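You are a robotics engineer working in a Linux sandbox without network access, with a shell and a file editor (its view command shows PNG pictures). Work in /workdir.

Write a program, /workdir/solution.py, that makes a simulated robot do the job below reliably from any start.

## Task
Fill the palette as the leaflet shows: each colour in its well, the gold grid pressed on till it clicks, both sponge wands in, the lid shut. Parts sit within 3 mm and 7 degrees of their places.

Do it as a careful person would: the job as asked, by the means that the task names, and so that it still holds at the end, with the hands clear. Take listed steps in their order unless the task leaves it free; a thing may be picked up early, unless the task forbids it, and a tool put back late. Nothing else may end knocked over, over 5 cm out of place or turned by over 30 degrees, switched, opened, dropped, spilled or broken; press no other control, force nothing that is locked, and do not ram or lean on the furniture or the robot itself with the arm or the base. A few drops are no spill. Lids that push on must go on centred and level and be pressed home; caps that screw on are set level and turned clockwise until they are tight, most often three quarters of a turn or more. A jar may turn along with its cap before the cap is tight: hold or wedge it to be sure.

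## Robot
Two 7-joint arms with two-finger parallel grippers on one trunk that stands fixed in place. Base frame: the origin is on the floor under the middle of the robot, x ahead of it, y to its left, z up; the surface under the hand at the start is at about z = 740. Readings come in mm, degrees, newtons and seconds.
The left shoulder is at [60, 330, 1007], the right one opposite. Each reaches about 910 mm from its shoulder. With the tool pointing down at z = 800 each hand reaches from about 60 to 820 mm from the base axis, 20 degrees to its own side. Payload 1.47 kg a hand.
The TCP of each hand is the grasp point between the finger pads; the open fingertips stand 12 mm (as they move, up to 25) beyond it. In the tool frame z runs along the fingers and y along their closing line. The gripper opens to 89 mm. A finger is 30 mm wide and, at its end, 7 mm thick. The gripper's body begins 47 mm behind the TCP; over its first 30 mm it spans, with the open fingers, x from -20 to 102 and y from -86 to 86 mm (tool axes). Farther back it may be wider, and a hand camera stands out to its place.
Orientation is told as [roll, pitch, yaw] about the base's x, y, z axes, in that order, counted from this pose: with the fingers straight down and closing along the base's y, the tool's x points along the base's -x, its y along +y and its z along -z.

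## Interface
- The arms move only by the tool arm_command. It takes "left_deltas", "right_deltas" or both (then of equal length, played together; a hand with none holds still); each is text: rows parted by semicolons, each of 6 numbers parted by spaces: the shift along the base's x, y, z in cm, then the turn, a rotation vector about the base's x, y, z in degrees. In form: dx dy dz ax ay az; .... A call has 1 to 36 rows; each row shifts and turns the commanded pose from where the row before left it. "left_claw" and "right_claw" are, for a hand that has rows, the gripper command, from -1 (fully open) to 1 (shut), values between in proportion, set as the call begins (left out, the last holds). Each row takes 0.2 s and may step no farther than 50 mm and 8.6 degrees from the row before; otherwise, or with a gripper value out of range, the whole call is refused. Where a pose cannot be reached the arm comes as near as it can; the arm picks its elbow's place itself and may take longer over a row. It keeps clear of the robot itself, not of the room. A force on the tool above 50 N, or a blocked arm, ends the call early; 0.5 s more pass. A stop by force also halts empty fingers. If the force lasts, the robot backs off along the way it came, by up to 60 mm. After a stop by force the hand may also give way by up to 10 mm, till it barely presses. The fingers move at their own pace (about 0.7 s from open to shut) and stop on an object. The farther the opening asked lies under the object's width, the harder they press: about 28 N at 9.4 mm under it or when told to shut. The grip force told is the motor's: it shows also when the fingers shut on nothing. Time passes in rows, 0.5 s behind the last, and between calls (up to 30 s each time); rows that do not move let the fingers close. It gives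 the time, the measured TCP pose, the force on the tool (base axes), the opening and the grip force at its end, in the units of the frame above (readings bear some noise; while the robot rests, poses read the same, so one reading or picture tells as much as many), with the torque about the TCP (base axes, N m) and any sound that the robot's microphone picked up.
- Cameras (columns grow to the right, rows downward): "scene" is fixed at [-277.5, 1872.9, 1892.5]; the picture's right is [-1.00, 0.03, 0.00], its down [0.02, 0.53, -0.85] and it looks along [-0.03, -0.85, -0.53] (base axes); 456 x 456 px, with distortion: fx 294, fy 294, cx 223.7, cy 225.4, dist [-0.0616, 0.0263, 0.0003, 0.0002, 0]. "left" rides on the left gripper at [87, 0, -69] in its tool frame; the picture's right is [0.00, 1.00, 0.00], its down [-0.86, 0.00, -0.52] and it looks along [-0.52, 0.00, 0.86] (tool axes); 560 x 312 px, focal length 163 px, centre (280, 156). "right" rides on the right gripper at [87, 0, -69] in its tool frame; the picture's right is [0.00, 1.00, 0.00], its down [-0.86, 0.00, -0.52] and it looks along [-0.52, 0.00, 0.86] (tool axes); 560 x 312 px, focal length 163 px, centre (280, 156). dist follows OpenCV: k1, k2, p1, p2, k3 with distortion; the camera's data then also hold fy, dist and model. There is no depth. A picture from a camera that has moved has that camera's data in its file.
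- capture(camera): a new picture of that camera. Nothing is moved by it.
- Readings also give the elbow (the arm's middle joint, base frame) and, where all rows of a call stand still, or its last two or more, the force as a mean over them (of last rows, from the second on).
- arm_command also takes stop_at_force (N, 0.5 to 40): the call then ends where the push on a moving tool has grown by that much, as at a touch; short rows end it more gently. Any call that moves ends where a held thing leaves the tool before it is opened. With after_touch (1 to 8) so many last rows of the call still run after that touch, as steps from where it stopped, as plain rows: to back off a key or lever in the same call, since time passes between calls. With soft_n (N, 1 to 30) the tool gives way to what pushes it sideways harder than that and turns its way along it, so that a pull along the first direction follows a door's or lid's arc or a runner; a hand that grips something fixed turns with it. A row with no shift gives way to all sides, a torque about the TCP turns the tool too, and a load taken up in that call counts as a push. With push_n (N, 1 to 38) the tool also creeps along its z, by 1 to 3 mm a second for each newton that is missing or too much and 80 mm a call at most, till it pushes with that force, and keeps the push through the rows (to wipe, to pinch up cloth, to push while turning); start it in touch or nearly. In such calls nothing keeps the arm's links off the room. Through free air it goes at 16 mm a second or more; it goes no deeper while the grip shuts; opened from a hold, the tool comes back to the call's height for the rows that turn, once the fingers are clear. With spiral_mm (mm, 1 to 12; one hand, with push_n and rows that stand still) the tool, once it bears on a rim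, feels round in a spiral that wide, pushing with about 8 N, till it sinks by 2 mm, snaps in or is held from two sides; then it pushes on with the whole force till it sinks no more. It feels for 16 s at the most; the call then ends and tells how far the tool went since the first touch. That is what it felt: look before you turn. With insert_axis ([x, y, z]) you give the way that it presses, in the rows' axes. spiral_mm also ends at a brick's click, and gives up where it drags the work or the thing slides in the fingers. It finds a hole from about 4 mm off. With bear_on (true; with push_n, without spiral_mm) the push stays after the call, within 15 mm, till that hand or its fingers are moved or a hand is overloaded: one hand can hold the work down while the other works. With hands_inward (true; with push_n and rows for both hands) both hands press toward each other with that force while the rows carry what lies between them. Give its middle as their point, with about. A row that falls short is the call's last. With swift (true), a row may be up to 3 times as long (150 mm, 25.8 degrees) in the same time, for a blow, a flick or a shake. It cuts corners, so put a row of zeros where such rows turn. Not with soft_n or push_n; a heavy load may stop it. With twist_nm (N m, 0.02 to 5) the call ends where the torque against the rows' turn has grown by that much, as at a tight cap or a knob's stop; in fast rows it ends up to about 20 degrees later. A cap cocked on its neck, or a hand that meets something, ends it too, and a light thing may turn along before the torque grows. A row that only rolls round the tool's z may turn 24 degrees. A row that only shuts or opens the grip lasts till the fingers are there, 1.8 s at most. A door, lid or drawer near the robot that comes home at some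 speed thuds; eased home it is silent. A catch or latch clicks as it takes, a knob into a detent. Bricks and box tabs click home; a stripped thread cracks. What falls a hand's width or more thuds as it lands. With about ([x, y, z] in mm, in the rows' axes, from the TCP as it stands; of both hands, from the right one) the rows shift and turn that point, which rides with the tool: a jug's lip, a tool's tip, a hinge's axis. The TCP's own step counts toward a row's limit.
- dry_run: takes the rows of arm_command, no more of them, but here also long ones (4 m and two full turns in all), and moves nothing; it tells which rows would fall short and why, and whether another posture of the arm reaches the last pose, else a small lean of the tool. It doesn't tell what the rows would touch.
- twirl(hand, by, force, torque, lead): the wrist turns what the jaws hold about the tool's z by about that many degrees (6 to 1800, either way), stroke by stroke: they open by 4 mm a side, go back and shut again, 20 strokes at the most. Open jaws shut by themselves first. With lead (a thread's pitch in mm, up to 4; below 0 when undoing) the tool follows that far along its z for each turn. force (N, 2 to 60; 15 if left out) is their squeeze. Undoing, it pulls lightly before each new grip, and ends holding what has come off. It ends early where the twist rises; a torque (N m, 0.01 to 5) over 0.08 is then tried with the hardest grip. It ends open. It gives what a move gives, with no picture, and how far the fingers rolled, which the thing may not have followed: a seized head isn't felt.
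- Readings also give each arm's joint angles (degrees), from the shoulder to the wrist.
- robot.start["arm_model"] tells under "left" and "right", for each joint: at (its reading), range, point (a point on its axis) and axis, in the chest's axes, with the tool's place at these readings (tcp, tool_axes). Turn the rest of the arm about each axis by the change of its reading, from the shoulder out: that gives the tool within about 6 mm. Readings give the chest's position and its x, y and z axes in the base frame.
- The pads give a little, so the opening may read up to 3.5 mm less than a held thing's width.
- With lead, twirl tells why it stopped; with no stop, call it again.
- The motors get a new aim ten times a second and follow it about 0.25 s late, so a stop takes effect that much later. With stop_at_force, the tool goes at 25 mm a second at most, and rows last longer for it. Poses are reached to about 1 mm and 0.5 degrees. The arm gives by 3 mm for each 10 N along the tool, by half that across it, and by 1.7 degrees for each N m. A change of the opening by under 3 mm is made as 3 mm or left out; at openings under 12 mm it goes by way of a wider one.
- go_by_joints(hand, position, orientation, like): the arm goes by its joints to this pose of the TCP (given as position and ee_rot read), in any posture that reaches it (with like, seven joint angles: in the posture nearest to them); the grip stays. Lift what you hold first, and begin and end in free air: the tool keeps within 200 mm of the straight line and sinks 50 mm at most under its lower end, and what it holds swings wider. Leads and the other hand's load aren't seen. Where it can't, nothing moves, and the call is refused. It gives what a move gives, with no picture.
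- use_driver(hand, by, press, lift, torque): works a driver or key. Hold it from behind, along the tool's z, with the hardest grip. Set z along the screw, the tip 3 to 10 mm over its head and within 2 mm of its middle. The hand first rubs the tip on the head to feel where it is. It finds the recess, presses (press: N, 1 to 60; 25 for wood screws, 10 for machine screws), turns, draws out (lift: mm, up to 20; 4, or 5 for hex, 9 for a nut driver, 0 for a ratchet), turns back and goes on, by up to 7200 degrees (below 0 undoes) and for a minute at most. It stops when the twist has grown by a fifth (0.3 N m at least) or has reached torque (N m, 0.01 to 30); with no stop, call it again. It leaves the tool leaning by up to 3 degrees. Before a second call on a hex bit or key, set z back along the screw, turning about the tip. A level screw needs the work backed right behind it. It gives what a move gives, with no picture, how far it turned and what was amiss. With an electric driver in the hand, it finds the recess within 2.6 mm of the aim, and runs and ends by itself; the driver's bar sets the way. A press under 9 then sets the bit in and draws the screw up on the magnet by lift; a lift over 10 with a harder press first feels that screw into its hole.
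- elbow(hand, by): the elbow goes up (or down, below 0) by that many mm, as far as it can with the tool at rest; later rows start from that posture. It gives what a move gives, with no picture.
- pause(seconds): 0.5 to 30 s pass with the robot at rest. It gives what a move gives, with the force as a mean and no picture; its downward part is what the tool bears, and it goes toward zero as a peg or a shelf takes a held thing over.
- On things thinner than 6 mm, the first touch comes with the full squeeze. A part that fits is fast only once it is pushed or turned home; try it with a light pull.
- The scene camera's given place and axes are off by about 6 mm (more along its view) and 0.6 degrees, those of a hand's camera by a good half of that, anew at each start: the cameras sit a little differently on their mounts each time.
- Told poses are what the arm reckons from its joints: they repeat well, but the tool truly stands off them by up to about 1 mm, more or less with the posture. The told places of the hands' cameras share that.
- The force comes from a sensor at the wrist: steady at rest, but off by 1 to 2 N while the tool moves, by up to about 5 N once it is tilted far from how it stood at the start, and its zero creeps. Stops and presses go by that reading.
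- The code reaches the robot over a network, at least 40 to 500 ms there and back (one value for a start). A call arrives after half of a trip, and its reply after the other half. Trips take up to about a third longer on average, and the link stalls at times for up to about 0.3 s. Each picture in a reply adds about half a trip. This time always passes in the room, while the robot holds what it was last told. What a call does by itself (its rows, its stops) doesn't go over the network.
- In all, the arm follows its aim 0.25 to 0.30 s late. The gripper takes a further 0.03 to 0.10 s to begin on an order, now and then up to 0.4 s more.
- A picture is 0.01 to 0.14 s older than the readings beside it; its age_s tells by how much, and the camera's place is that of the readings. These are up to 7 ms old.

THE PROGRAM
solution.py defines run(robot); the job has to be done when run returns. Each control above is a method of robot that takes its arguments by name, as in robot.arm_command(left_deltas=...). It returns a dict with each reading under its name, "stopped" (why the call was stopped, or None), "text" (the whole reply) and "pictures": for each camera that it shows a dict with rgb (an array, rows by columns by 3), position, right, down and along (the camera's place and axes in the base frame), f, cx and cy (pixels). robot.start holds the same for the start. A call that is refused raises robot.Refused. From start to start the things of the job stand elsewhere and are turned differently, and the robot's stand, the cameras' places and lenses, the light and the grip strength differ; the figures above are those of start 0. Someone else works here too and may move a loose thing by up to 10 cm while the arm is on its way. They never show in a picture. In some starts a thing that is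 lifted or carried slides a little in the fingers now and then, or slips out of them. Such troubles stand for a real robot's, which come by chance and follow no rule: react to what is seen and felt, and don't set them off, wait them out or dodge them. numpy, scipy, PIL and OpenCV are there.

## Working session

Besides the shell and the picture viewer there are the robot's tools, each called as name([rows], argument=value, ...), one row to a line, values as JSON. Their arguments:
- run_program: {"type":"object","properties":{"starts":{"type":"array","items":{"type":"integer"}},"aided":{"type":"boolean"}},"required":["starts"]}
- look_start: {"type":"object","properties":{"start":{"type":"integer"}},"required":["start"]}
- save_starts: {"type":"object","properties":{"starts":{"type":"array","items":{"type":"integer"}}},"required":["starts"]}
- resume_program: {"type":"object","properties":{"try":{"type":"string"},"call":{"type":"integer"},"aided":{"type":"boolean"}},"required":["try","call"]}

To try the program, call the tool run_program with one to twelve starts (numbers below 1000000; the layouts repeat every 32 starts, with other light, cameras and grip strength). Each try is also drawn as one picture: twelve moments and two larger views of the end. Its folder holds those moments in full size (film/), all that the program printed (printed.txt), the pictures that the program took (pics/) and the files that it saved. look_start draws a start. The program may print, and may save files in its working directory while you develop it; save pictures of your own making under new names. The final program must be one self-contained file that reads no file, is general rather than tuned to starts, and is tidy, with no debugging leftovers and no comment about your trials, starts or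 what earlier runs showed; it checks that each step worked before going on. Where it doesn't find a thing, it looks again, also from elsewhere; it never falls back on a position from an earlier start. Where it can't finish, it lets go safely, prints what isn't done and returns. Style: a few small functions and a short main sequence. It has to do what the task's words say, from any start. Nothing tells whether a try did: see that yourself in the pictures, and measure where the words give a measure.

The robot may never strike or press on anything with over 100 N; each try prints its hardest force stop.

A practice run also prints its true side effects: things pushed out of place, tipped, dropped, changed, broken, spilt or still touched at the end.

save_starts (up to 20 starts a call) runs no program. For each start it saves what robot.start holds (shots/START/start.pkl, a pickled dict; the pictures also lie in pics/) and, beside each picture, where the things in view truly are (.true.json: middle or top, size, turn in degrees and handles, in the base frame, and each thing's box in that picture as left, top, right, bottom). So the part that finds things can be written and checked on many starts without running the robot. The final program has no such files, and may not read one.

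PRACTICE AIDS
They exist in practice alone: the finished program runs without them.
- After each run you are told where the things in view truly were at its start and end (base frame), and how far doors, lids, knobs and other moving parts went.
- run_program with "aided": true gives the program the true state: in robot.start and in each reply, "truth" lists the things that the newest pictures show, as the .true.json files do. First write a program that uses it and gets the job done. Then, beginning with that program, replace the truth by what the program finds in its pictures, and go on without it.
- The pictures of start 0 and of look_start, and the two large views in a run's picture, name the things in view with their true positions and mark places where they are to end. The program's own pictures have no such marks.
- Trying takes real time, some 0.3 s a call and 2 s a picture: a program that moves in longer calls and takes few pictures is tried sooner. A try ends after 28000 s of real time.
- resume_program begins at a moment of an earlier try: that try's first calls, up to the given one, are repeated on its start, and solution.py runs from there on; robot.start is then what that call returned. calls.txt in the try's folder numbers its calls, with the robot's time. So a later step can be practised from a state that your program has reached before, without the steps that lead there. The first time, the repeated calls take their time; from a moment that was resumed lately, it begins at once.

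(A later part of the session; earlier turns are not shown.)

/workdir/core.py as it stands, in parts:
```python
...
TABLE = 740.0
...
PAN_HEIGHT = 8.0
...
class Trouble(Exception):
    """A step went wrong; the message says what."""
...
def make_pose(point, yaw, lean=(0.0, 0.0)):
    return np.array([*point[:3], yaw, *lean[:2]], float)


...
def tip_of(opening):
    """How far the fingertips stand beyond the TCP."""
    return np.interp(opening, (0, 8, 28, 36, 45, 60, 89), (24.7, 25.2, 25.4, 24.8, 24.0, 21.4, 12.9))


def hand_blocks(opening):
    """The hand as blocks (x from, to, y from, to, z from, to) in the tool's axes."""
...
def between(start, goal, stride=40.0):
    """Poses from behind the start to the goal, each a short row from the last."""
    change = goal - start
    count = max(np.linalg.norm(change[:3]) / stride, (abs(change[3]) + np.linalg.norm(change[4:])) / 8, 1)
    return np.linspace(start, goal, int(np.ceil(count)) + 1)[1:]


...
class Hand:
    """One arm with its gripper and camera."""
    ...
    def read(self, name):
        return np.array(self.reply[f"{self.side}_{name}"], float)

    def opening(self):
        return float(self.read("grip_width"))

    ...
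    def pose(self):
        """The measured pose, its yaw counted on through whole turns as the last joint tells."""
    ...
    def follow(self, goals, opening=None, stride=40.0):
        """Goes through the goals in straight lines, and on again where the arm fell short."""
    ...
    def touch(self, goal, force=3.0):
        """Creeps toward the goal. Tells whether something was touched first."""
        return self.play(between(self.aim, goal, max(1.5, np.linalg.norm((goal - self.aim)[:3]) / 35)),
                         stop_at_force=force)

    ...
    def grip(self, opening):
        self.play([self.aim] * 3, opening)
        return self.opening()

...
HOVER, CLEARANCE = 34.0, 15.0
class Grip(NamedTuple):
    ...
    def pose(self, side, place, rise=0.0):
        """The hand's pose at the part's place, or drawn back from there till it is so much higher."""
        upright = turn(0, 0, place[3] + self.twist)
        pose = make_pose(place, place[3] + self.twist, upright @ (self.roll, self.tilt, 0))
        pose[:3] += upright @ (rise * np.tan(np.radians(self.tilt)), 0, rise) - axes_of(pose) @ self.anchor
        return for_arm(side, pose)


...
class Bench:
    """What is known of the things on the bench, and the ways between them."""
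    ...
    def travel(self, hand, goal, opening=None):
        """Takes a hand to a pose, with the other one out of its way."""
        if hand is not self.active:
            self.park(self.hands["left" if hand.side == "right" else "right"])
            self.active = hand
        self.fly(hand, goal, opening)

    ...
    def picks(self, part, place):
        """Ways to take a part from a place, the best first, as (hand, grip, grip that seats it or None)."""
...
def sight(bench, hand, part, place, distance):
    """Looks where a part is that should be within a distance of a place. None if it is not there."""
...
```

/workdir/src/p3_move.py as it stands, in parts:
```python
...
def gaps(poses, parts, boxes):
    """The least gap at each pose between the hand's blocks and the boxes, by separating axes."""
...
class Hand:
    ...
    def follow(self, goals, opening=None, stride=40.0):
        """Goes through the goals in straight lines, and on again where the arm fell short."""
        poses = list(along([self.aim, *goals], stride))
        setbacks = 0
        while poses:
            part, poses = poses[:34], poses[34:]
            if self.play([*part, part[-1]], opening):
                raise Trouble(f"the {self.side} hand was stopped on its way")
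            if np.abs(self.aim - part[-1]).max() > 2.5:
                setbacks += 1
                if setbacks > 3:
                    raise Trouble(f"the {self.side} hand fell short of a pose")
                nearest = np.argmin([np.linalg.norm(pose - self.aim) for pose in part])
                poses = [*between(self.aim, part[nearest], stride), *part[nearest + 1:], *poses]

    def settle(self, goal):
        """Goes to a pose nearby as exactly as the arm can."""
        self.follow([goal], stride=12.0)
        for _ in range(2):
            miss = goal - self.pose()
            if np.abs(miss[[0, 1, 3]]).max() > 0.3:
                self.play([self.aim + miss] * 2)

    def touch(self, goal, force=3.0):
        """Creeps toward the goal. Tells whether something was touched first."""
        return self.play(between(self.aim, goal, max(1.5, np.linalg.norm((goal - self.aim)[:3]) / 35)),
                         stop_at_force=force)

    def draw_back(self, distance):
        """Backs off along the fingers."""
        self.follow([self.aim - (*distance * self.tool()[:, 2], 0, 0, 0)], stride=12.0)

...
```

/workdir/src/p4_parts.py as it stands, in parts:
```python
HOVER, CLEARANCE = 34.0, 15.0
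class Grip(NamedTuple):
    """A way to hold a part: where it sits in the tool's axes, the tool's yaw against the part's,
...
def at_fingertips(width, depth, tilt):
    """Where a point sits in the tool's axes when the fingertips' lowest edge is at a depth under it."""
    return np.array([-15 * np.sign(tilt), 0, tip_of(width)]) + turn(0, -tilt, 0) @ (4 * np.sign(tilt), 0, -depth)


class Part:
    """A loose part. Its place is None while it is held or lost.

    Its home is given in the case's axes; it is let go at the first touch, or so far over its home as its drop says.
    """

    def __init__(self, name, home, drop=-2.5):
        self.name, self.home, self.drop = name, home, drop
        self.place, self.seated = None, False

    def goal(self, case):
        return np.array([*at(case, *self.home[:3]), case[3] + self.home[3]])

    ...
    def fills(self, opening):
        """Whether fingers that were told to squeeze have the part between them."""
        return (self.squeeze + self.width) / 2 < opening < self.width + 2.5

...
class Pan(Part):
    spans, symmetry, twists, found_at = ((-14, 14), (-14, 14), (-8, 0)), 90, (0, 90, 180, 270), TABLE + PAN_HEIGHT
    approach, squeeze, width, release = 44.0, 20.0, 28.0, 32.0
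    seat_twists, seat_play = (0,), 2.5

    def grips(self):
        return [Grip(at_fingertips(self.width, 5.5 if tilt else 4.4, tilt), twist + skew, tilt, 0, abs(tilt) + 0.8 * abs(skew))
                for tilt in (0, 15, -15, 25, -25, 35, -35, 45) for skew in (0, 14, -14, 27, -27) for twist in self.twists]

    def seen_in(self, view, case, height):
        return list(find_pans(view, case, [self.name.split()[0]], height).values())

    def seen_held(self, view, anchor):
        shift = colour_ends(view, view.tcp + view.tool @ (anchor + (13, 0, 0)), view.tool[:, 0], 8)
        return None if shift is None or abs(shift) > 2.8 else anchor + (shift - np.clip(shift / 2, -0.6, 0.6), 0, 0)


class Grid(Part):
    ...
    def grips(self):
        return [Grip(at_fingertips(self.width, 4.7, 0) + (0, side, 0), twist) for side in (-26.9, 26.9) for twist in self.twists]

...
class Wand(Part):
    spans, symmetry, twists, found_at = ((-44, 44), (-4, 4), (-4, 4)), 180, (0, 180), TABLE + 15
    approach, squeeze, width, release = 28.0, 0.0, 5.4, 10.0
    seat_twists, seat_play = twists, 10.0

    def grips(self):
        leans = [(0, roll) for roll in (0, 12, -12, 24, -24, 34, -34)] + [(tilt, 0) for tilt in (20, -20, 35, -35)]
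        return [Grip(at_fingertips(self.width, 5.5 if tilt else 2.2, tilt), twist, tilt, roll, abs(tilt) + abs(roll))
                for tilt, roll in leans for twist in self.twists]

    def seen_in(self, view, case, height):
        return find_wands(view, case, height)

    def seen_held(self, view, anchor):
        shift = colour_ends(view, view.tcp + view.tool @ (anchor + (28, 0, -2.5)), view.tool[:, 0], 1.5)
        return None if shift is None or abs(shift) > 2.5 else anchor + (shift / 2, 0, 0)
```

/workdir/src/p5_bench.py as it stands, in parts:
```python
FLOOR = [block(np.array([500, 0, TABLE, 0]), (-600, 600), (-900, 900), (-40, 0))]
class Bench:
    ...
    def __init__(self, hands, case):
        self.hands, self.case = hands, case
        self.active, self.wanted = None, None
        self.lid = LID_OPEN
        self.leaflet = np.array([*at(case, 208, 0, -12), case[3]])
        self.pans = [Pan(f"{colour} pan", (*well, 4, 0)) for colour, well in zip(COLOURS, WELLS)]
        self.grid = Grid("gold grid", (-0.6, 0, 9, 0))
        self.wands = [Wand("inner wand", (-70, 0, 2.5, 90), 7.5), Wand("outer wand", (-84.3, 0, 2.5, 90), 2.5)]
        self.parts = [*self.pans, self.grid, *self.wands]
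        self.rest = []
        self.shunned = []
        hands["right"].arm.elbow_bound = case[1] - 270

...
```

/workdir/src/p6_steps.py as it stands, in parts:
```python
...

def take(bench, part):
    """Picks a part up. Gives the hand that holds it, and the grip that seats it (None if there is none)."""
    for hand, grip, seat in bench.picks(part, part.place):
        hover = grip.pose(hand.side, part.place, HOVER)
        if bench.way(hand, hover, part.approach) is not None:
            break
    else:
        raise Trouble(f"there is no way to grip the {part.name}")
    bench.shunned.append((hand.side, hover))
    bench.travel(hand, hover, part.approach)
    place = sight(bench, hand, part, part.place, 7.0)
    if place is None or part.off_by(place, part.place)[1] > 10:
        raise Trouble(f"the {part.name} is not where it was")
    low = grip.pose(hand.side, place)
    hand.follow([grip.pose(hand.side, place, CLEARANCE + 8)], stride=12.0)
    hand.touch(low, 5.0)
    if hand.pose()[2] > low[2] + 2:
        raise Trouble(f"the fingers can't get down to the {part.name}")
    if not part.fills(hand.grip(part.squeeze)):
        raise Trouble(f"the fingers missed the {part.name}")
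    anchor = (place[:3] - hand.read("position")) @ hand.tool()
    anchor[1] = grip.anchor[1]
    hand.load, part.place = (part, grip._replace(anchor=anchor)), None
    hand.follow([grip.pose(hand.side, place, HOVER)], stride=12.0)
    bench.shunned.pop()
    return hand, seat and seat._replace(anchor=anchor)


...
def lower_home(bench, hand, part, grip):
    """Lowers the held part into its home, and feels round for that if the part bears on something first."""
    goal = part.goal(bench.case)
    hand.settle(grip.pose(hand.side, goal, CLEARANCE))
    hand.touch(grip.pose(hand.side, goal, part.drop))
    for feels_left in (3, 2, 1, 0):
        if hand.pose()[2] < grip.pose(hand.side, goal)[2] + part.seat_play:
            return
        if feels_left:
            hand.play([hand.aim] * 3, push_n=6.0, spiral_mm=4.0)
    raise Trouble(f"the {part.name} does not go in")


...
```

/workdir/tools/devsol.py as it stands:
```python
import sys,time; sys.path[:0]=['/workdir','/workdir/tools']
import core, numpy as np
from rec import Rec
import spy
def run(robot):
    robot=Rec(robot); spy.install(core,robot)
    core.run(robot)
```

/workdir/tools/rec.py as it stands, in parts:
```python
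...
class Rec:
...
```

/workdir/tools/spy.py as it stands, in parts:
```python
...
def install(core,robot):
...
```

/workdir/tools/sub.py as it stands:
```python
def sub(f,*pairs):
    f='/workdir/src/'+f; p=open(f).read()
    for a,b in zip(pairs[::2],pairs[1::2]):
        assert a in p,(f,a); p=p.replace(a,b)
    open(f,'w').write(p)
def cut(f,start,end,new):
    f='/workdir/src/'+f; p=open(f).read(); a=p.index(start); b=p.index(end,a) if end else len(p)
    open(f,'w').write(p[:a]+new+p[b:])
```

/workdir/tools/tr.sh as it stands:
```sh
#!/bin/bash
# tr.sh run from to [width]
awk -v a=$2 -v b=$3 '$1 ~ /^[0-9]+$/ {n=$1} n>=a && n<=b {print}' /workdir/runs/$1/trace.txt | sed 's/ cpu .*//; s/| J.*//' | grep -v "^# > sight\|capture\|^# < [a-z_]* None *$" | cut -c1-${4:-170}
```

View /workdir/view/a.png

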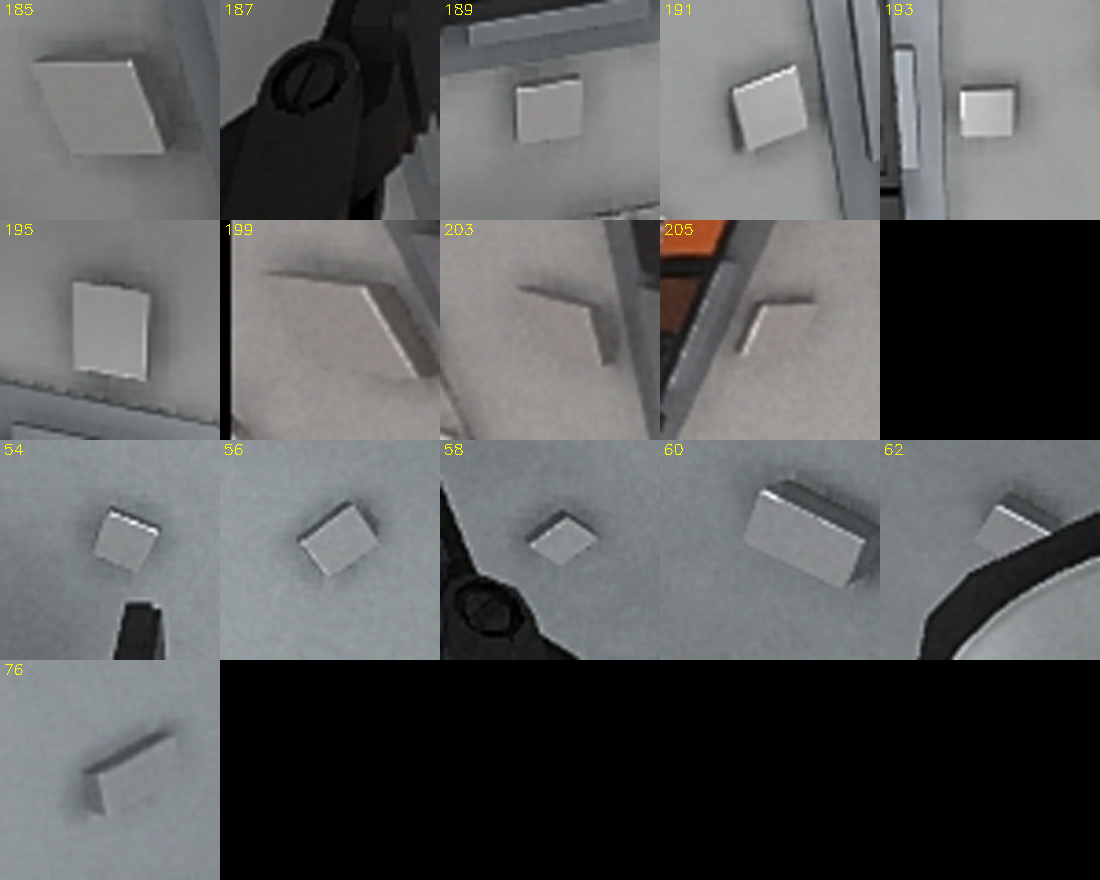

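```bash
cd /workdir; cat > tools/t18.py <<'E'
import sys,re
for run in sys.argv[1:]:
    L=open(f'/workdir/runs/{run}/trace.txt').read().split('\n'); out=[]
    for i,l in enumerate(L):
        if l.startswith('# > lower_home'):
            anc=eval(l[l.index('G(')+2:l.index(']',l.index('G('))+1]); j=i+1; z=[]
            while not L[j].startswith('#'):
                m=re.search(r'\[([-\d.]+),\s?([-\d.]+),\s?([-\d.]+)\]',L[j])
                if 'saf' in L[j] or 'stop_at' in L[j] or 'mm=' in L[j]: z.append(float(m[3]))
                j+=1
            out.append(f"{l.split()[4][0]}:{l.split()[5][:3]} a{anc[2]} z{'/'.join(map(str,z))}")
    print(run,' '.join(out))
E
python tools/t18.py 020_start0 020_start2 020_start27 020_start22; tools/tr.sh 020_start27 236 280 140 | grep -v "take\|seat\|release\|^# <" | grep -v " arm . [0-9]*  [0-9].*w [0-9.]* *$"
```

```text
020_start0 r:cre a20.5 z775.9 r:yel a21.4 z778.2 r:ora a20.1 z775.8 r:pin a22.8 z778.7 r:red a21.7 z777.4 r:bro a21.8 z778.0 r:gre a21.6 z778.5 l:blu a21.5 z777.5 l:pur a22.0 z778.2 l:gol a20.0 z787.4/780.9 r:inn a23.1 z784.8 r:out a23.1 z780.1
020_start2 r:cre a21.3 z779.1 r:yel a21.3 z779.6 r:ora a21.8 z778.2 r:pin a21.6 z779.2 r:red a22.3 z779.7 r:bro a21.7 z777.6 r:gre a21.4 z779.8 r:blu a21.8 z779.4
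020_start27 r:cre a21.2 z779.4 r:yel a22.1 z779.1 r:ora a22.2 z778.0 r:pin a21.7 z779.5 r:red a21.9 z778.1 r:bro a21.2 z777.5 r:gre a21.2 z779.5 r:blu a22.2 z780.0 r:pur a21.5 z779.1 l:gol a20.5 z787.8/781.2 r:inn a22.9 z785.1 r:out a23.3 z780.4
020_start22 r:cre a21.3 z778.8
236 arm r 16 n=30.0 449.5 [518.0,-69.5,783.6] [0.0,-0.2,-0.2] F[-12.5,-8.6,31.0] w 0.0  snap 
239 arm r 35 claw=0.37 460.6 [517.4,-69.2,819.0] [-0.1,-0.3,99.1] F[0.0,0.3,-0.3] w 27.9   
240 arm r 6 claw=0.37 462.5 [596.1,-222.4,811.3] [-0.2,-0.1,99.1] F[0.3,0.1,-0.3] w 27.9   
243 arm r 16 saf=5.0 467.8 [596.5,-221.8,777.7] [-0.2,-0.1,98.6] F[-0.1,0.1,-0.2] w 27.9   
244 arm r 3 claw=1.0 469.6 [596.6,-221.7,777.9] [-0.2,-0.1,98.6] F[0.2,0.1,-0.2] w 5.4   
# > seen_held inner wand@None . [-0.3, 0.0, 22.9]
# > remeasure . (.)
# > lower_home . right inner wand@None G([-0.1, 0.0, 22.9],0,0.0,0.0)
250 arm r 5 saf=3.0 477.9 [466.1,-68.9,785.1] [0.0,0.2,90.1] F[0.1,0.2,-0.6] w 5.4   
251 arm r 3 claw=0.78 479.2 [466.1,-68.8,785.1] [0.0,0.2,90.1] F[0.0,0.2,-0.5] w 9.9   
253 arm r 3 claw=0.37 482.2 [466.5,-69.7,818.9] [0.0,0.1,90.1] F[-0.1,0.1,-0.4] w 27.9   
255 arm r 8 claw=0.37 485.0 [639.9,-214.9,811.0] [0.0,0.1,98.3] F[-0.3,0.0,-0.2] w 27.9   
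258 arm r 16 saf=5.0 490.3 [641.2,-215.5,778.3] [0.0,0.1,98.3] F[-0.4,0.5,-0.3] w 27.9   
259 arm r 3 claw=1.0 492.1 [641.3,-215.6,778.3] [0.0,0.1,98.3] F[-0.4,0.5,-0.3] w 5.4   
# > seen_held outer wand@None . [0.1, 0.0, 23.3]
# > remeasure . (.)
# > lower_home . right outer wand@None G([-0.3, 0.0, 23.3],0,0.0,0.0)
267 arm r 9 saf=3.0 504.1 [452.3,-69.8,780.4] [0.0,0.3,90.2] F[-0.9,-0.2,2.2] w 5.4   
268 arm r 3 claw=0.78 505.4 [452.1,-70.0,779.7] [0.0,-0.2,90.2] F[-0.9,-0.1,0.6] w 9.5   
270 arm r 3 claw=0.37 508.4 [452.9,-69.9,813.7] [0.0,-0.2,90.2] F[-0.2,0.2,-0.7] w 27.9   
# > shut_lid .
# > over_lid .
272 arm r 26 claw=0.46 514.7 [638.1,-69.7,966.0] [20.1,-0.1,-89.9] F[0.0,0.0,0.0] w 24.1   
# > lid_angle . [536.5, -69.0, 752.0, 0.0]
275 arm r 35 claw=-0.01 529.5 [449.3,-69.4,797.0] [20.0,-0.1,-89.9] F[-0.5,0.3,-0.6] w 45.2   
276 arm r 3 claw=-0.01 530.8 [448.0,-69.7,790.7] [20.0,-0.1,-90.0] F[-0.6,0.3,-0.7] w 45.2   
277 arm r 5  532.5 [440.2,-69.4,791.3] [20.1,0.0,-90.0] F[0.1,0.0,-0.2] w 44.9  click 
279 go_ r 1  535.8 [439.8,-69.6,841.9] [20.1,0.0,-89.9] F[0.1,0.5,-0.3] w 44.9   
```

```bash
cd /workdir; for r in 020_start0 020_start27; do grep -A8 "^# > lower_home" runs/$r/trace.txt | grep -A2 "saf=3" | grep -E "saf=3|claw" | sed 's/| J.*//; s/(right hand.*//; s/(left hand.*//' | paste - - | awk '{print $1,$3,$4,$7,$8,$9,$12,$13,"->",$(NF-4),$(NF-2)}' | head -9; done
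```

```text
72 r 12 [673.6,-31.0,775.9] [-0.1,0.2,-0.1] F[0.3,-0.1,0.3] STOP 12 -> F[0.0,-0.2,-0.4] 28.0
106 r 12 [673.0,-106.9,775.8] [0.0,0.0,0.0] F[0.4,0.2,0.3] STOP 12 -> F[0.3,-0.3,-0.1] 28.0
138 r 12 [634.9,-68.8,777.4] [0.2,0.1,0.3] F[-0.2,-0.4,-0.1] STOP 12 -> F[0.4,-0.5,0.2] 28.0
185 r 12 [597.2,-30.5,778.5] [-0.1,0.1,0.5] F[0.2,-0.4,-0.6] STOP 12 -> F[0.4,0.2,1.1] 28.0
246 l 12 [598.6,-107.5,778.2] [-0.2,0.1,-0.3] F[0.4,0.0,1.0] STOP 12 -> F[0.2,0.1,0.9] 40.8
290 r 6 [566.5,-69.2,784.8] [-0.1,0.0,-89.9] F[0.7,0.1,-0.5] 307 arm -> [552.9,-69.2,780.1] F[0.3,-0.1,0.1]
62 r 12 [572.9,-29.8,779.4] [-0.1,-0.2,0.1] F[0.0,-0.5,0.1] STOP 11 -> F[0.1,0.4,-0.2] 27.9
96 r 12 [573.1,-107.5,778.0] [-0.1,-0.1,0.1] F[0.4,0.6,0.2] STOP 12 -> F[0.1,-0.4,-0.3] 27.9
129 r 12 [536.2,-69.5,778.1] [0.1,0.2,-0.1] F[0.1,0.4,0.4] STOP 12 -> F[0.1,0.3,0.6] 27.9
161 r 12 [497.6,-30.0,779.5] [0.2,-0.1,0.3] F[0.2,-0.2,-0.2] STOP 11 -> F[0.0,-0.2,-0.1] 27.9
191 r 12 [499.0,-107.1,779.1] [0.1,-0.1,-0.2] F[-0.5,0.0,-0.1] STOP 11 -> F[0.8,0.1,0.2] 40.8
250 r 5 [466.1,-68.9,785.1] [0.0,0.2,90.1] F[0.1,0.2,-0.6] 267 arm -> [452.3,-69.8,780.4] F[-0.9,-0.2,2.2]
```

```bash
cd /workdir; cat > tools/exp.py <<'E'
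import sys,time; sys.path[:0]=['/workdir','/workdir/tools']
import core, numpy as np
from core import *
from rec import Rec
import spy
np.set_printoptions(precision=1,suppress=True)
class Go(BaseException): pass
def resume(robot,run,upto,fn):
    """replays the program's first calls, then hands the bench to fn"""
    robot=Rec(robot,replay=run,upto=upto); spy.install(core,robot); B=[]
    init=Bench.__init__
    def i2(s,*a): init(s,*a); B.append(s)
    Bench.__init__=i2
    play=Hand.play; look=Hand.look
    def guard(f):
        def g(s,*a,**k):
            if robot.n>=upto: Hand.play=play; Hand.look=look; raise Go
            return f(s,*a,**k)
        return g
    Hand.play=guard(play); Hand.look=guard(look)
    try: core.run(robot)
    except Go: fn(B[0],robot)
def tru(r,name): return [(t['centre'],t['yaw'],t.get('tilt')) for t in r.get('truth',[]) if t['name'].startswith(name)]
E
cat > solution.py <<'E'
import sys; sys.path[:0]=['/workdir','/workdir/tools']
from exp import *
def fn(b,robot):
    h=b.active; up=np.array([0,0,1,0,0,0.])
    def show(t,n='yellow'): print(t,h.pose()[:3],h.read('contact_force'),h.opening(),h.read('gripper_force'),(h.reply['stopped'] or '')[14:60],tru(h.reply,n))
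    p0=h.aim.copy()
    h.touch(p0-9*up,4); show('touch'); h.play([h.aim-1.5*up]*2); show('lean'); zt=h.pose()[2]
    for d in (7.5,6.5,5.5,4.5,3.5):
        g=p0.copy(); g[2]=zt+1.3+8-d
        h.play([g+2*up]*2); h.play([g]*2); z=h.pose()[2]; h.grip(20); show('depth %.1f'%(8-(z-zt-1.3))); h.grip(44)
    w=b.wands[0]; hand,grip,seat=[p for p in b.picks(w,w.place) if p[0] is h][0]
    h.follow([h.aim+40*up]); b.travel(h,grip.pose('right',w.place,HOVER),28.)
    pl=sight(b,h,w,w.place,7); low=grip.pose('right',pl); print(grip)
    for d in (-1,0,1.5,3,4.5,6):
        h.follow([low-d*up],stride=8); h.grip(0); show('wand depth %.1f'%(2.2+low[2]-h.pose()[2]),'xx'); h.grip(20)
    p=b.pans[1]; h.follow([h.aim+40*up]); b.travel(h,p0+30*up,44.)
    g=p0.copy(); g[2]=zt+1.3+8-6.3; h.follow([g],stride=8); h.grip(20); show('deep')
    for i in range(3):
        h.play([g+17*up,g+34*up,g+34*up]); show('lift')
        h.play(between(h.aim,g+(-60,60,34,30,0,0),30)); show('carry'); h.play(between(h.aim,g+34*up,30)); show('carry')
def run(robot): resume(robot,'020_start22',47,fn)
E
```

```text
(no output)
```

resume_program(try="020_start22", call=47, aided=true)

```text
start 22: the program ran to its end; ended at 192 s after 56 calls; force stops 0; side effects: pan yellow is still touched; picture: runs/021_start22/film.png
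truly, at the start (base frame, mm): cream colour pan middle [413.0, -315.0, 744.0], turned 46.0 degrees; yellow colour pan middle [542.0, -348.0, 744.0], turned 134.0 degrees; orange colour pan middle [689.0, -299.0, 744.0], turned -53.0 degrees; pink colour pan middle [463.0, 114.0, 744.0], turned 15.0 degrees; red colour pan middle [379.0, -246.0, 744.0], turned 74.0 degrees; brown colour pan middle [312.0, 233.0, 744.0], turned -128.0 degrees; green colour pan middle [359.0, 79.0, 744.0], turned 168.0 degrees; blue colour pan middle [445.0, 65.0, 744.0], turned 87.0 degrees; purple colour pan middle [558.0, 216.0, 744.0], turned -124.0 degrees; sponge wand middle [642.0, -185.0, 755.0], turned 156.0 degrees; sponge wand middle [682.0, -203.0, 755.0], turned 156.0 degrees; gold grid middle [599.0, 98.0, 744.0], turned 95.0 degrees; palette lid middle [631.0, -70.0, 839.0], turned to 112.0 degrees (shut 0.0, open 112.0); palette case middle [522.0, -70.0, 754.0], turned -90.0 degrees; applicator rest middle [661.0, -194.0, 748.0], turned -114.0 degrees; serum bottle middle [476.0, 300.0, 778.0], turned -84.0 degrees
truly, at the end (base frame, mm): cream colour pan middle [574.0, -31.0, 752.0], turned 90.0 degrees; yellow colour pan middle [541.0, -347.0, 779.0], turned 134.0 degrees; orange colour pan middle [689.0, -299.0, 744.0], turned -53.0 degrees; pink colour pan middle [463.0, 114.0, 744.0], turned 15.0 degrees; red colour pan middle [379.0, -246.0, 744.0], turned 74.0 degrees; brown colour pan middle [312.0, 233.0, 744.0], turned -128.0 degrees; green colour pan middle [359.0, 79.0, 744.0], turned 168.0 degrees; blue colour pan middle [445.0, 65.0, 744.0], turned 87.0 degrees; purple colour pan middle [558.0, 216.0, 744.0], turned -124.0 degrees; sponge wand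 middle [645.0, -187.0, 755.0], turned -24.0 degrees; sponge wand middle [685.0, -205.0, 755.0], turned 156.0 degrees; gold grid middle [599.0, 98.0, 744.0], turned 95.0 degrees; applicator rest middle [666.0, -196.0, 748.0], turned -114.0 degrees; palette case middle [522.0, -70.0, 754.0], turned -90.0 degrees; palette lid middle [631.0, -70.0, 839.0], turned to 112.0 degrees (shut 0.0, open 112.0); balm stick middle [346.0, 300.0, 771.0], turned -84.0 degrees
truly, parts that move: palette lid turns from 0 (shut) to 112 (open) degrees: 112 at the start, 112 to 112 on the way, 112 at the end
touch [ 542.1 -346.7  763.7] [-0.3  0.   0.6] 44.0 0.2  6 (right hand): the force on the tool changed [([542.0, -348.0, 744.0], 134.0, 0)]
lean [ 542.3 -346.7  763.7] [-0.4  0.   2.7] 44.0 0.6  [([542.0, -348.0, 744.0], 134.0, 0)]
depth 7.3 [ 541.3 -347.8  765.4] [ 0.   0.  -0.1] 28.1 27.4  [([542.0, -348.0, 744.0], 134.0, 0)]
depth 6.8 [ 541.  -346.6  766.3] [0.  0.  0.2] 28.1 27.8  [([542.0, -347.0, 744.0], 134.0, 0)]
depth 5.6 [ 541.8 -347.1  767.4] [-0.2  0.   0. ] 28.1 27.6  [([542.0, -347.0, 744.0], 134.0, 0)]
depth 4.5 [ 542.  -346.8  768.5] [-0.1  0.   0. ] 28.1 27.7  [([542.0, -347.0, 744.0], 134.0, 0)]
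depth 3.5 [ 541.6 -347.   769.7] [-0.2  0.2  0. ] 28.1 27.5  [([542.0, -347.0, 744.0], 133.0, 0)]
Grip(anchor=array([ 0. ,  0. , 22.8]), twist=0, tilt=0, roll=12, cost=12)
wand depth 0.4 [ 644.1 -187.7  779.1] [-0.7 -0.1  0.2] 5.2 26.4  []
wand depth 1.4 [ 645.3 -186.8  778.1] [-0.2 -0.2  0. ] 5.5 26.6  []
wand depth 3.7 [ 645.1 -186.8  775.8] [-0.1  0.   0.1] 5.9 26.9  []
wand depth 4.8 [ 645.9 -187.1  774.7] [-0.4 -0.1  0. ] 5.9 26.9  []
wand depth 6.8 [ 645.9 -186.1  772.7] [-0.5  0.1 -0.2] 5.9 26.8  []
wand depth 8.7 [ 644.7 -186.8  770.8] [-0.2 -0.1  0. ] 5.5 27.2  []
deep [ 542.5 -348.2  766.2] [-0.3  0.   0.1] 28.1 27.4  [([542.0, -348.0, 744.0], 134.0, 0)]
lift [ 542.4 -347.1  800.6] [-0.1  0.1  0.1] 28.1 27.4  [([542.0, -346.0, 778.0], 134.0, 0)]
carry [ 481.4 -287.7  800.6] [-0.1  0.   0.2] 28.1 27.3  [([481.0, -288.0, 778.0], 164.0, 1)]
carry [ 541.5 -348.2  799.9] [-0.3  0.   0.1] 28.1 27.3  [([541.0, -348.0, 778.0], 134.0, 0)]
lift [ 541.4 -347.2  800.6] [-0.3  0.   0. ] 28.1 27.7  [([541.0, -347.0, 778.0], 134.0, 0)]
carry [ 481.3 -287.4  800.9] [-0.2  0.1  0.2] 28.1 27.5  [([481.0, -287.0, 779.0], 164.0, 0)]
carry [ 541.6 -347.   800.2] [-0.2  0.1  0.1] 28.1 27.6  [([541.0, -346.0, 778.0], 134.0, 0)]
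lift [ 541.5 -347.4  800.9] [-0.4  0.1  0.1] 28.1 27.2  [([541.0, -347.0, 779.0], 134.0, 0)]
carry [ 481.6 -287.1  800.4] [-0.2 -0.1  0.2] 28.1 27.7  [([481.0, -287.0, 778.0], 164.0, 1)]
carry [ 541.9 -347.2  800.4] [0.  0.2 0.2] 28.1 27.4  [([541.0, -347.0, 778.0], 134.0, 0)]
```

```bash
cd /workdir; head -12 runs/021_start22/printed.txt
```

```text
touch [ 542.1 -346.7  763.7] [-0.3  0.   0.6] 44.0 0.2  6 (right hand): the force on the tool changed [([542.0, -348.0, 744.0], 134.0, 0)]
lean [ 542.3 -346.7  763.7] [-0.4  0.   2.7] 44.0 0.6  [([542.0, -348.0, 744.0], 134.0, 0)]
depth 7.3 [ 541.3 -347.8  765.4] [ 0.   0.  -0.1] 28.1 27.4  [([542.0, -348.0, 744.0], 134.0, 0)]
depth 6.8 [ 541.  -346.6  766.3] [0.  0.  0.2] 28.1 27.8  [([542.0, -347.0, 744.0], 134.0, 0)]
depth 5.6 [ 541.8 -347.1  767.4] [-0.2  0.   0. ] 28.1 27.6  [([542.0, -347.0, 744.0], 134.0, 0)]
depth 4.5 [ 542.  -346.8  768.5] [-0.1  0.   0. ] 28.1 27.7  [([542.0, -347.0, 744.0], 134.0, 0)]
depth 3.5 [ 541.6 -347.   769.7] [-0.2  0.2  0. ] 28.1 27.5  [([542.0, -347.0, 744.0], 133.0, 0)]
Grip(anchor=array([ 0. ,  0. , 22.8]), twist=0, tilt=0, roll=12, cost=12)
wand depth 0.4 [ 644.1 -187.7  779.1] [-0.7 -0.1  0.2] 5.2 26.4  []
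wand depth 1.4 [ 645.3 -186.8  778.1] [-0.2 -0.2  0. ] 5.5 26.6  []
wand depth 3.7 [ 645.1 -186.8  775.8] [-0.1  0.   0.1] 5.9 26.9  []
wand depth 4.8 [ 645.9 -187.1  774.7] [-0.4 -0.1  0. ] 5.9 26.9  []
```

```bash
cd /workdir; python - <<'E'
import sys; sys.path[:0]=['/workdir/tools']
from sub import *
cut('p3_move.py','    def touch(self','    def draw_back','''    def touch(self, goal, force=3.0):
        """Creeps down toward the goal. Tells whether something was touched first; the hand then leans on it lightly."""
        touched = self.play(between(self.aim, goal, max(1.5, np.linalg.norm((goal - self.aim)[:3]) / 35)), stop_at_force=force)
        if touched:
            self.play([self.aim - (0, 0, 1.2, 0, 0, 0)])
        return touched

''')
sub('p3_move.py','np.abs(miss[[0, 1, 3]]).max() > 0.3','np.abs(miss[:4]).max() > 0.45')
sub('p4_parts.py','''    Its home is given in the case's axes; it is let go at the first touch, or so far over its home as its drop says.''',
'''    Its home is given in the case's axes, and so is the lowest level to which the fingertips may bring it there.''',
'home, drop=-2.5):','home, lowest=-2.0):','self.drop = name, home, drop','self.lowest = name, home, lowest',
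'5.5 if tilt else 4.4','6.0 if tilt else 5.8','(0,), 2.5','(0,), 3.0','self.width, 4.7, 0','self.width, 5.3, 0','twists, 10.0','twists, 12.0',
'''        return [Grip(at_fingertips(self.width, 5.5 if tilt else 2.2, tilt), twist, tilt, roll, abs(tilt) + abs(roll))
                for tilt, roll in leans for twist in self.twists]''',
'''        return [Grip(at_fingertips(self.width, depth + 3 * bool(tilt), tilt), twist, tilt, roll, abs(tilt) + abs(roll) + cost)
                for tilt, roll in leans for depth, cost in ((3.8, 0), (2.2, 8)) for twist in self.twists]''',
'28.0, 0.0, 5.4, 10.0','28.0, 0.0, 5.8, 10.0')
sub('p5_bench.py','90), 7.5)','90), 8.3)','90), 2.5)]','90), 3.0)]')
cut('p6_steps.py','    low = grip.pose(hand.side, place)','    if not part.fills(hand.grip','''    reach_down(hand, part, grip, place)
''')
sub('p6_steps.py','def take(bench','''def reach_down(hand, part, grip, place):
    """Lowers the open fingers round a part. For a flat part, they feel what it lies on and take their depth from that."""
    low = grip.pose(hand.side, place)
    ground = low.copy()
    if not isinstance(part, Wand):
        ground[2] -= gaps(low, hand_blocks(part.approach), FLOOR)[0] - (place[2] - PAN_HEIGHT - TABLE)
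    hand.follow([grip.pose(hand.side, place, CLEARANCE)], stride=12.0)
    if hand.touch(ground - (0, 0, 0 if isinstance(part, Wand) else 5, 0, 0, 0), 4.0):
        if hand.pose()[2] > ground[2] + 3:
            raise Trouble(f"the fingers can't get down to the {part.name}")
        low[2] += hand.pose()[2] - ground[2]
    hand.settle(low)


def take(bench''',
'''    hand.touch(grip.pose(hand.side, goal, part.drop))
''','''    low = grip.pose(hand.side, goal)
    hand.touch(make_pose([*low[:2], bench.case[2] + part.lowest + tip_of(part.width)], low[3]))
''','''        if hand.pose()[2] < grip.pose(hand.side, goal)[2] + part.seat_play:''','''        if hand.pose()[2] < low[2] + part.seat_play:''')
sub('p3_move.py','''                raise Trouble(f"the {self.side} hand was stopped on its way")''','''                raise Trouble(f"the {self.side} hand was {self.reply['stopped'].split(';')[0]}")''')
E
python tools/dv.py && cp tools/devsol.py solution.py
```

```text
(no output)
```

run_program(starts=[2,22,4,8], aided=true)

```text
start 2: the program ran to its end; ended at 568 s after 334 calls; force stops 0; side effects: none; picture: runs/022_start2/film.png
truly, at the start (base frame, mm): cream colour pan middle [441.0, -109.0, 744.0], turned 0.0 degrees; yellow colour pan middle [544.0, -262.0, 744.0], turned 105.0 degrees; orange colour pan middle [535.0, -195.0, 744.0], turned -105.0 degrees; pink colour pan middle [571.0, 74.0, 744.0], turned 47.0 degrees; red colour pan middle [543.0, -361.0, 744.0], turned -39.0 degrees; brown colour pan middle [442.0, 84.0, 744.0], turned 43.0 degrees; green colour pan middle [609.0, -367.0, 744.0], turned -25.0 degrees; blue colour pan middle [465.0, -221.0, 744.0], turned -178.0 degrees; purple colour pan middle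 [733.0, -181.0, 744.0], turned -96.0 degrees; sponge wand middle [652.0, -277.0, 755.0], turned -176.0 degrees; sponge wand middle [696.0, -275.0, 755.0], turned -176.0 degrees; gold grid middle [716.0, 192.0, 744.0], turned 7.0 degrees; balm stick middle [446.0, 300.0, 771.0], turned -84.0 degrees; palette case middle [622.0, -70.0, 754.0], turned -90.0 degrees; cream jar middle [511.0, 300.0, 760.0], turned -84.0 degrees; palette lid middle [731.0, -70.0, 839.0], turned to 112.0 degrees (shut 0.0, open 112.0)
truly, at the end (base frame, mm): orange colour pan middle [675.0, -107.0, 752.0], turned -89.0 degrees; brown colour pan middle [637.0, -108.0, 752.0], turned 91.0 degrees; gold grid middle [636.0, -69.0, 756.0], turned 1.0 degrees; balm stick middle [446.0, 300.0, 771.0], turned -84.0 degrees; cream jar middle [511.0, 300.0, 760.0], turned -84.0 degrees; gift tray middle [576.0, 460.0, 758.0], turned -90.0 degrees; serum bottle middle [576.0, 300.0, 778.0], turned -84.0 degrees; applicator rest middle [673.0, -276.0, 748.0], turned -86.0 degrees; soap carton middle [646.0, 300.0, 765.0], turned -84.0 degrees
truly, parts that move: palette lid turns from 0 (shut) to 112 (open) degrees: 112 at the start, -0 to 112 on the way, -0 at the end
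[49] the yellow pan is not where it was
[249] the left hand was stopped in row 7 (left hand): the held thing left the tool

start 22: the program ran to its end; ended at 510 s after 298 calls; force stops 0; side effects: none; picture: runs/022_start22/film.png
truly, at the start (base frame, mm): cream colour pan middle [413.0, -315.0, 744.0], turned 46.0 degrees; yellow colour pan middle [542.0, -348.0, 744.0], turned 134.0 degrees; orange colour pan middle [689.0, -299.0, 744.0], turned -53.0 degrees; pink colour pan middle [463.0, 114.0, 744.0], turned 15.0 degrees; red colour pan middle [379.0, -246.0, 744.0], turned 74.0 degrees; brown colour pan middle [312.0, 233.0, 744.0], turned -128.0 degrees; green colour pan middle [359.0, 79.0, 744.0], turned 168.0 degrees; blue colour pan middle [445.0, 65.0, 744.0], turned 87.0 degrees; purple colour pan middle [558.0, 216.0, 744.0], turned -124.0 degrees; sponge wand middle [642.0, -185.0, 755.0], turned 156.0 degrees; sponge wand middle [682.0, -203.0, 755.0], turned 156.0 degrees; gold grid middle [599.0, 98.0, 744.0], turned 95.0 degrees; palette lid middle [631.0, -70.0, 839.0], turned to 112.0 degrees (shut 0.0, open 112.0); palette case middle [522.0, -70.0, 754.0], turned -90.0 degrees; applicator rest middle [661.0, -194.0, 748.0], turned -114.0 degrees; serum bottle middle [476.0, 300.0, 778.0], turned -84.0 degrees
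truly, at the end (base frame, mm): cream colour pan middle [575.0, -31.0, 752.0], turned 90.0 degrees; yellow colour pan middle [574.0, -69.0, 752.0], turned -180.0 degrees; orange colour pan middle [575.0, -108.0, 752.0], turned 0.0 degrees; pink colour pan middle [537.0, -32.0, 752.0], turned 91.0 degrees; red colour pan middle [537.0, -70.0, 752.0], turned 91.0 degrees; brown colour pan middle [537.0, -108.0, 752.0], turned 180.0 degrees; green colour pan middle [498.0, -32.0, 752.0], turned -179.0 degrees; blue colour pan middle [498.0, -70.0, 752.0], turned 91.0 degrees; purple colour pan middle [499.0, -108.0, 752.0], turned -179.0 degrees; sponge wand middle [466.0, -71.0, 754.0], turned -180.0 degrees; sponge wand middle [451.0, -71.0, 754.0], turned -180.0 degrees; gold grid middle [537.0, -70.0, 756.0], turned 90.0 degrees; balm stick middle [346.0, 300.0, 771.0], turned -84.0 degrees; gift tray middle [476.0, 460.0, 758.0], turned -90.0 degrees; cream jar middle [411.0, 300.0, 760.0], turned -84.0 degrees; serum bottle middle [476.0, 300.0, 778.0], turned -84.0 degrees
truly, parts that move: palette lid turns from 0 (shut) to 112 (open) degrees: 112 at the start, -0 to 112 on the way, -0 at the end
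[58] the right hand was stopped in row 5 (right hand): the held thing left the tool

start 4: the program ran to its end; ended at 549 s after 337 calls; force stops 0; side effects: none; picture: runs/022_start4/film.png
truly, at the start (base frame, mm): cream colour pan middle [501.0, 79.0, 744.0], turned -159.0 degrees; yellow colour pan middle [427.0, 19.0, 744.0], turned 171.0 degrees; orange colour pan middle [528.0, -272.0, 744.0], turned -134.0 degrees; pink colour pan middle [564.0, 11.0, 744.0], turned -17.0 degrees; red colour pan middle [719.0, -353.0, 744.0], turned 97.0 degrees; brown colour pan middle [572.0, 153.0, 744.0], turned -9.0 degrees; green colour pan middle [412.0, -297.0, 744.0], turned -72.0 degrees; blue colour pan middle [443.0, -128.0, 744.0], turned -70.0 degrees; purple colour pan middle [778.0, -105.0, 744.0], turned -126.0 degrees; sponge wand middle [575.0, -360.0, 755.0], turned 176.0 degrees; sponge wand middle [619.0, -363.0, 755.0], turned 176.0 degrees; gold grid middle [691.0, 103.0, 744.0], turned 138.0 degrees; applicator rest middle [596.0, -361.0, 748.0], turned -94.0 degrees; palette case middle [572.0, -120.0, 754.0], turned -90.0 degrees; palette lid middle [681.0, -120.0, 839.0], turned to 112.0 degrees (shut 0.0, open 112.0); balm stick middle [396.0, 250.0, 771.0], turned -84.0 degrees
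truly, at the end (base frame, mm): cream colour pan middle [625.0, -81.0, 752.0], turned -180.0 degrees; yellow colour pan middle [624.0, -119.0, 752.0], turned 180.0 degrees; orange colour pan middle [624.0, -157.0, 752.0], turned -90.0 degrees; pink colour pan middle [587.0, -81.0, 752.0], turned 0.0 degrees; red colour pan middle [586.0, -120.0, 752.0], turned -180.0 degrees; brown colour pan middle [587.0, -157.0, 752.0], turned 1.0 degrees; green colour pan middle [548.0, -81.0, 752.0], turned 0.0 degrees; blue colour pan middle [548.0, -119.0, 752.0], turned -90.0 degrees; purple colour pan middle [548.0, -158.0, 752.0], turned 0.0 degrees; gold grid middle [587.0, -119.0, 756.0], turned -180.0 degrees; balm stick middle [396.0, 250.0, 771.0], turned -84.0 degrees; gift tray middle [526.0, 410.0, 758.0], turned -90.0 degrees; cream jar middle [461.0, 250.0, 760.0], turned -84.0 degrees; applicator rest middle [596.0, -361.0, 748.0], turned -94.0 degrees; serum bottle middle [526.0, 250.0, 778.0], turned -84.0 degrees; soap carton middle [596.0, 250.0, 765.0], turned -84.0 degrees
truly, parts that move: palette lid turns from 0 (shut) to 112 (open) degrees: 112 at the start, -0 to 112 on the way, -0 at the end
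[142] the right hand was stopped in row 18 (right hand): the held thing left the tool
[220] the blue pan has moved in the fingers

start 8: the program ran to its end; ended at 701 s after 404 calls; force stops 0; side effects: none; picture: runs/022_start8/film.png
truly, at the start (base frame, mm): cream colour pan middle [418.0, 121.0, 744.0], turned -169.0 degrees; yellow colour pan middle [335.0, -174.0, 744.0], turned -32.0 degrees; orange colour pan middle [501.0, -217.0, 744.0], turned -171.0 degrees; pink colour pan middle [399.0, 35.0, 744.0], turned -47.0 degrees; red colour pan middle [449.0, -266.0, 744.0], turned -6.0 degrees; brown colour pan middle [675.0, -77.0, 744.0], turned 146.0 degrees; green colour pan middle [555.0, -283.0, 744.0], turned 42.0 degrees; blue colour pan middle [340.0, 23.0, 744.0], turned 102.0 degrees; purple colour pan middle [360.0, 242.0, 744.0], turned 32.0 degrees; sponge wand middle [656.0, -263.0, 755.0], turned -175.0 degrees; sponge wand middle [700.0, -260.0, 755.0], turned -175.0 degrees; gold grid middle [611.0, 150.0, 744.0], turned -54.0 degrees; palette lid middle [631.0, -70.0, 839.0], turned to 112.0 degrees (shut 0.0, open 112.0); palette case middle [522.0, -70.0, 754.0], turned -90.0 degrees; serum bottle middle [476.0, 300.0, 778.0], turned -84.0 degrees; cream jar middle [411.0, 300.0, 760.0], turned -84.0 degrees
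truly, at the end (base frame, mm): cream colour pan middle [575.0, -31.0, 752.0], turned -180.0 degrees; yellow colour pan middle [575.0, -69.0, 752.0], turned 0.0 degrees; orange colour pan middle [574.0, -107.0, 752.0], turned -90.0 degrees; pink colour pan middle [537.0, -31.0, 752.0], turned 0.0 degrees; red colour pan middle [537.0, -69.0, 752.0], turned 0.0 degrees; brown colour pan middle [537.0, -107.0, 752.0], turned 89.0 degrees; green colour pan middle [499.0, -31.0, 752.0], turned 90.0 degrees; blue colour pan middle [499.0, -69.0, 752.0], turned 90.0 degrees; purple colour pan middle [498.0, -107.0, 752.0], turned -90.0 degrees; sponge wand middle [466.0, -71.0, 754.0], turned -180.0 degrees; gold grid middle [537.0, -69.0, 756.0], turned -90.0 degrees; balm stick middle [346.0, 300.0, 771.0], turned -84.0 degrees; gift tray middle [476.0, 460.0, 758.0], turned -90.0 degrees; cream jar middle [411.0, 300.0, 760.0], turned -84.0 degrees; serum bottle middle [476.0, 300.0, 778.0], turned -84.0 degrees; soap carton middle [546.0, 300.0, 765.0], turned -84.0 degrees
truly, parts that move: palette lid turns from 0 (shut) to 112 (open) degrees: 112 at the start, -0 to 112 on the way, -0 at the end
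[107] the right hand was stopped in row 7 (right hand): the held thing left the tool
[220] the right hand was stopped in row 3 (right hand): the held thing left the tool
[279] the right hand was stopped in row 4 (right hand): the held thing left the tool
```

```bash
cd /workdir && ls && ls src tools runs | head -120 && wc -l src/*.py
```

```text
__pycache__
core.py
dev.py
pics
runs
shots
solution.py
src
start0
tools
view
runs:
002_start1
004_start0
005_start0
006_start6
007_start8
008_start8
009_start1
010_start1
011_start1
012_start1
013_start1
014_start0
014_start11
014_start15
014_start17
014_start21
014_start25
014_start26
014_start28
014_start29
014_start4
014_start7
014_start8
015_start7
016_start0
016_start11
016_start21
016_start28
016_start47
016_start8
017_start1
018_start1
019_start1
020_start0
020_start2
020_start22
020_start27
021_start22
022_start2
022_start22
022_start4
022_start8

src:
p1_base.py
p2_find.py
p3_move.py
p4_parts.py
p5_bench.py
p6_steps.py

tools:
__pycache__
cal0.py
crop.py
devsol.py
dv.py
exp.py
geo.py
lay.py
m1.py
mont.py
mounts.pkl
plan0.py
rec.py
show.py
spy.py
sub.py
t1.py
t10.py
t11.py
t12.py
t13.py
t14.py
t15.py
t16.py
t17.py
t18.py
t2.py
t3.py
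t4.py
t5.py
t6.py
t7.py
t8.py
t9.py
tr.sh
tru.py
truth.py
  139 src/p1_base.py
  269 src/p2_find.py
  229 src/p3_move.py
  112 src/p4_parts.py
  182 src/p5_bench.py
  305 src/p6_steps.py
 1236 total
```

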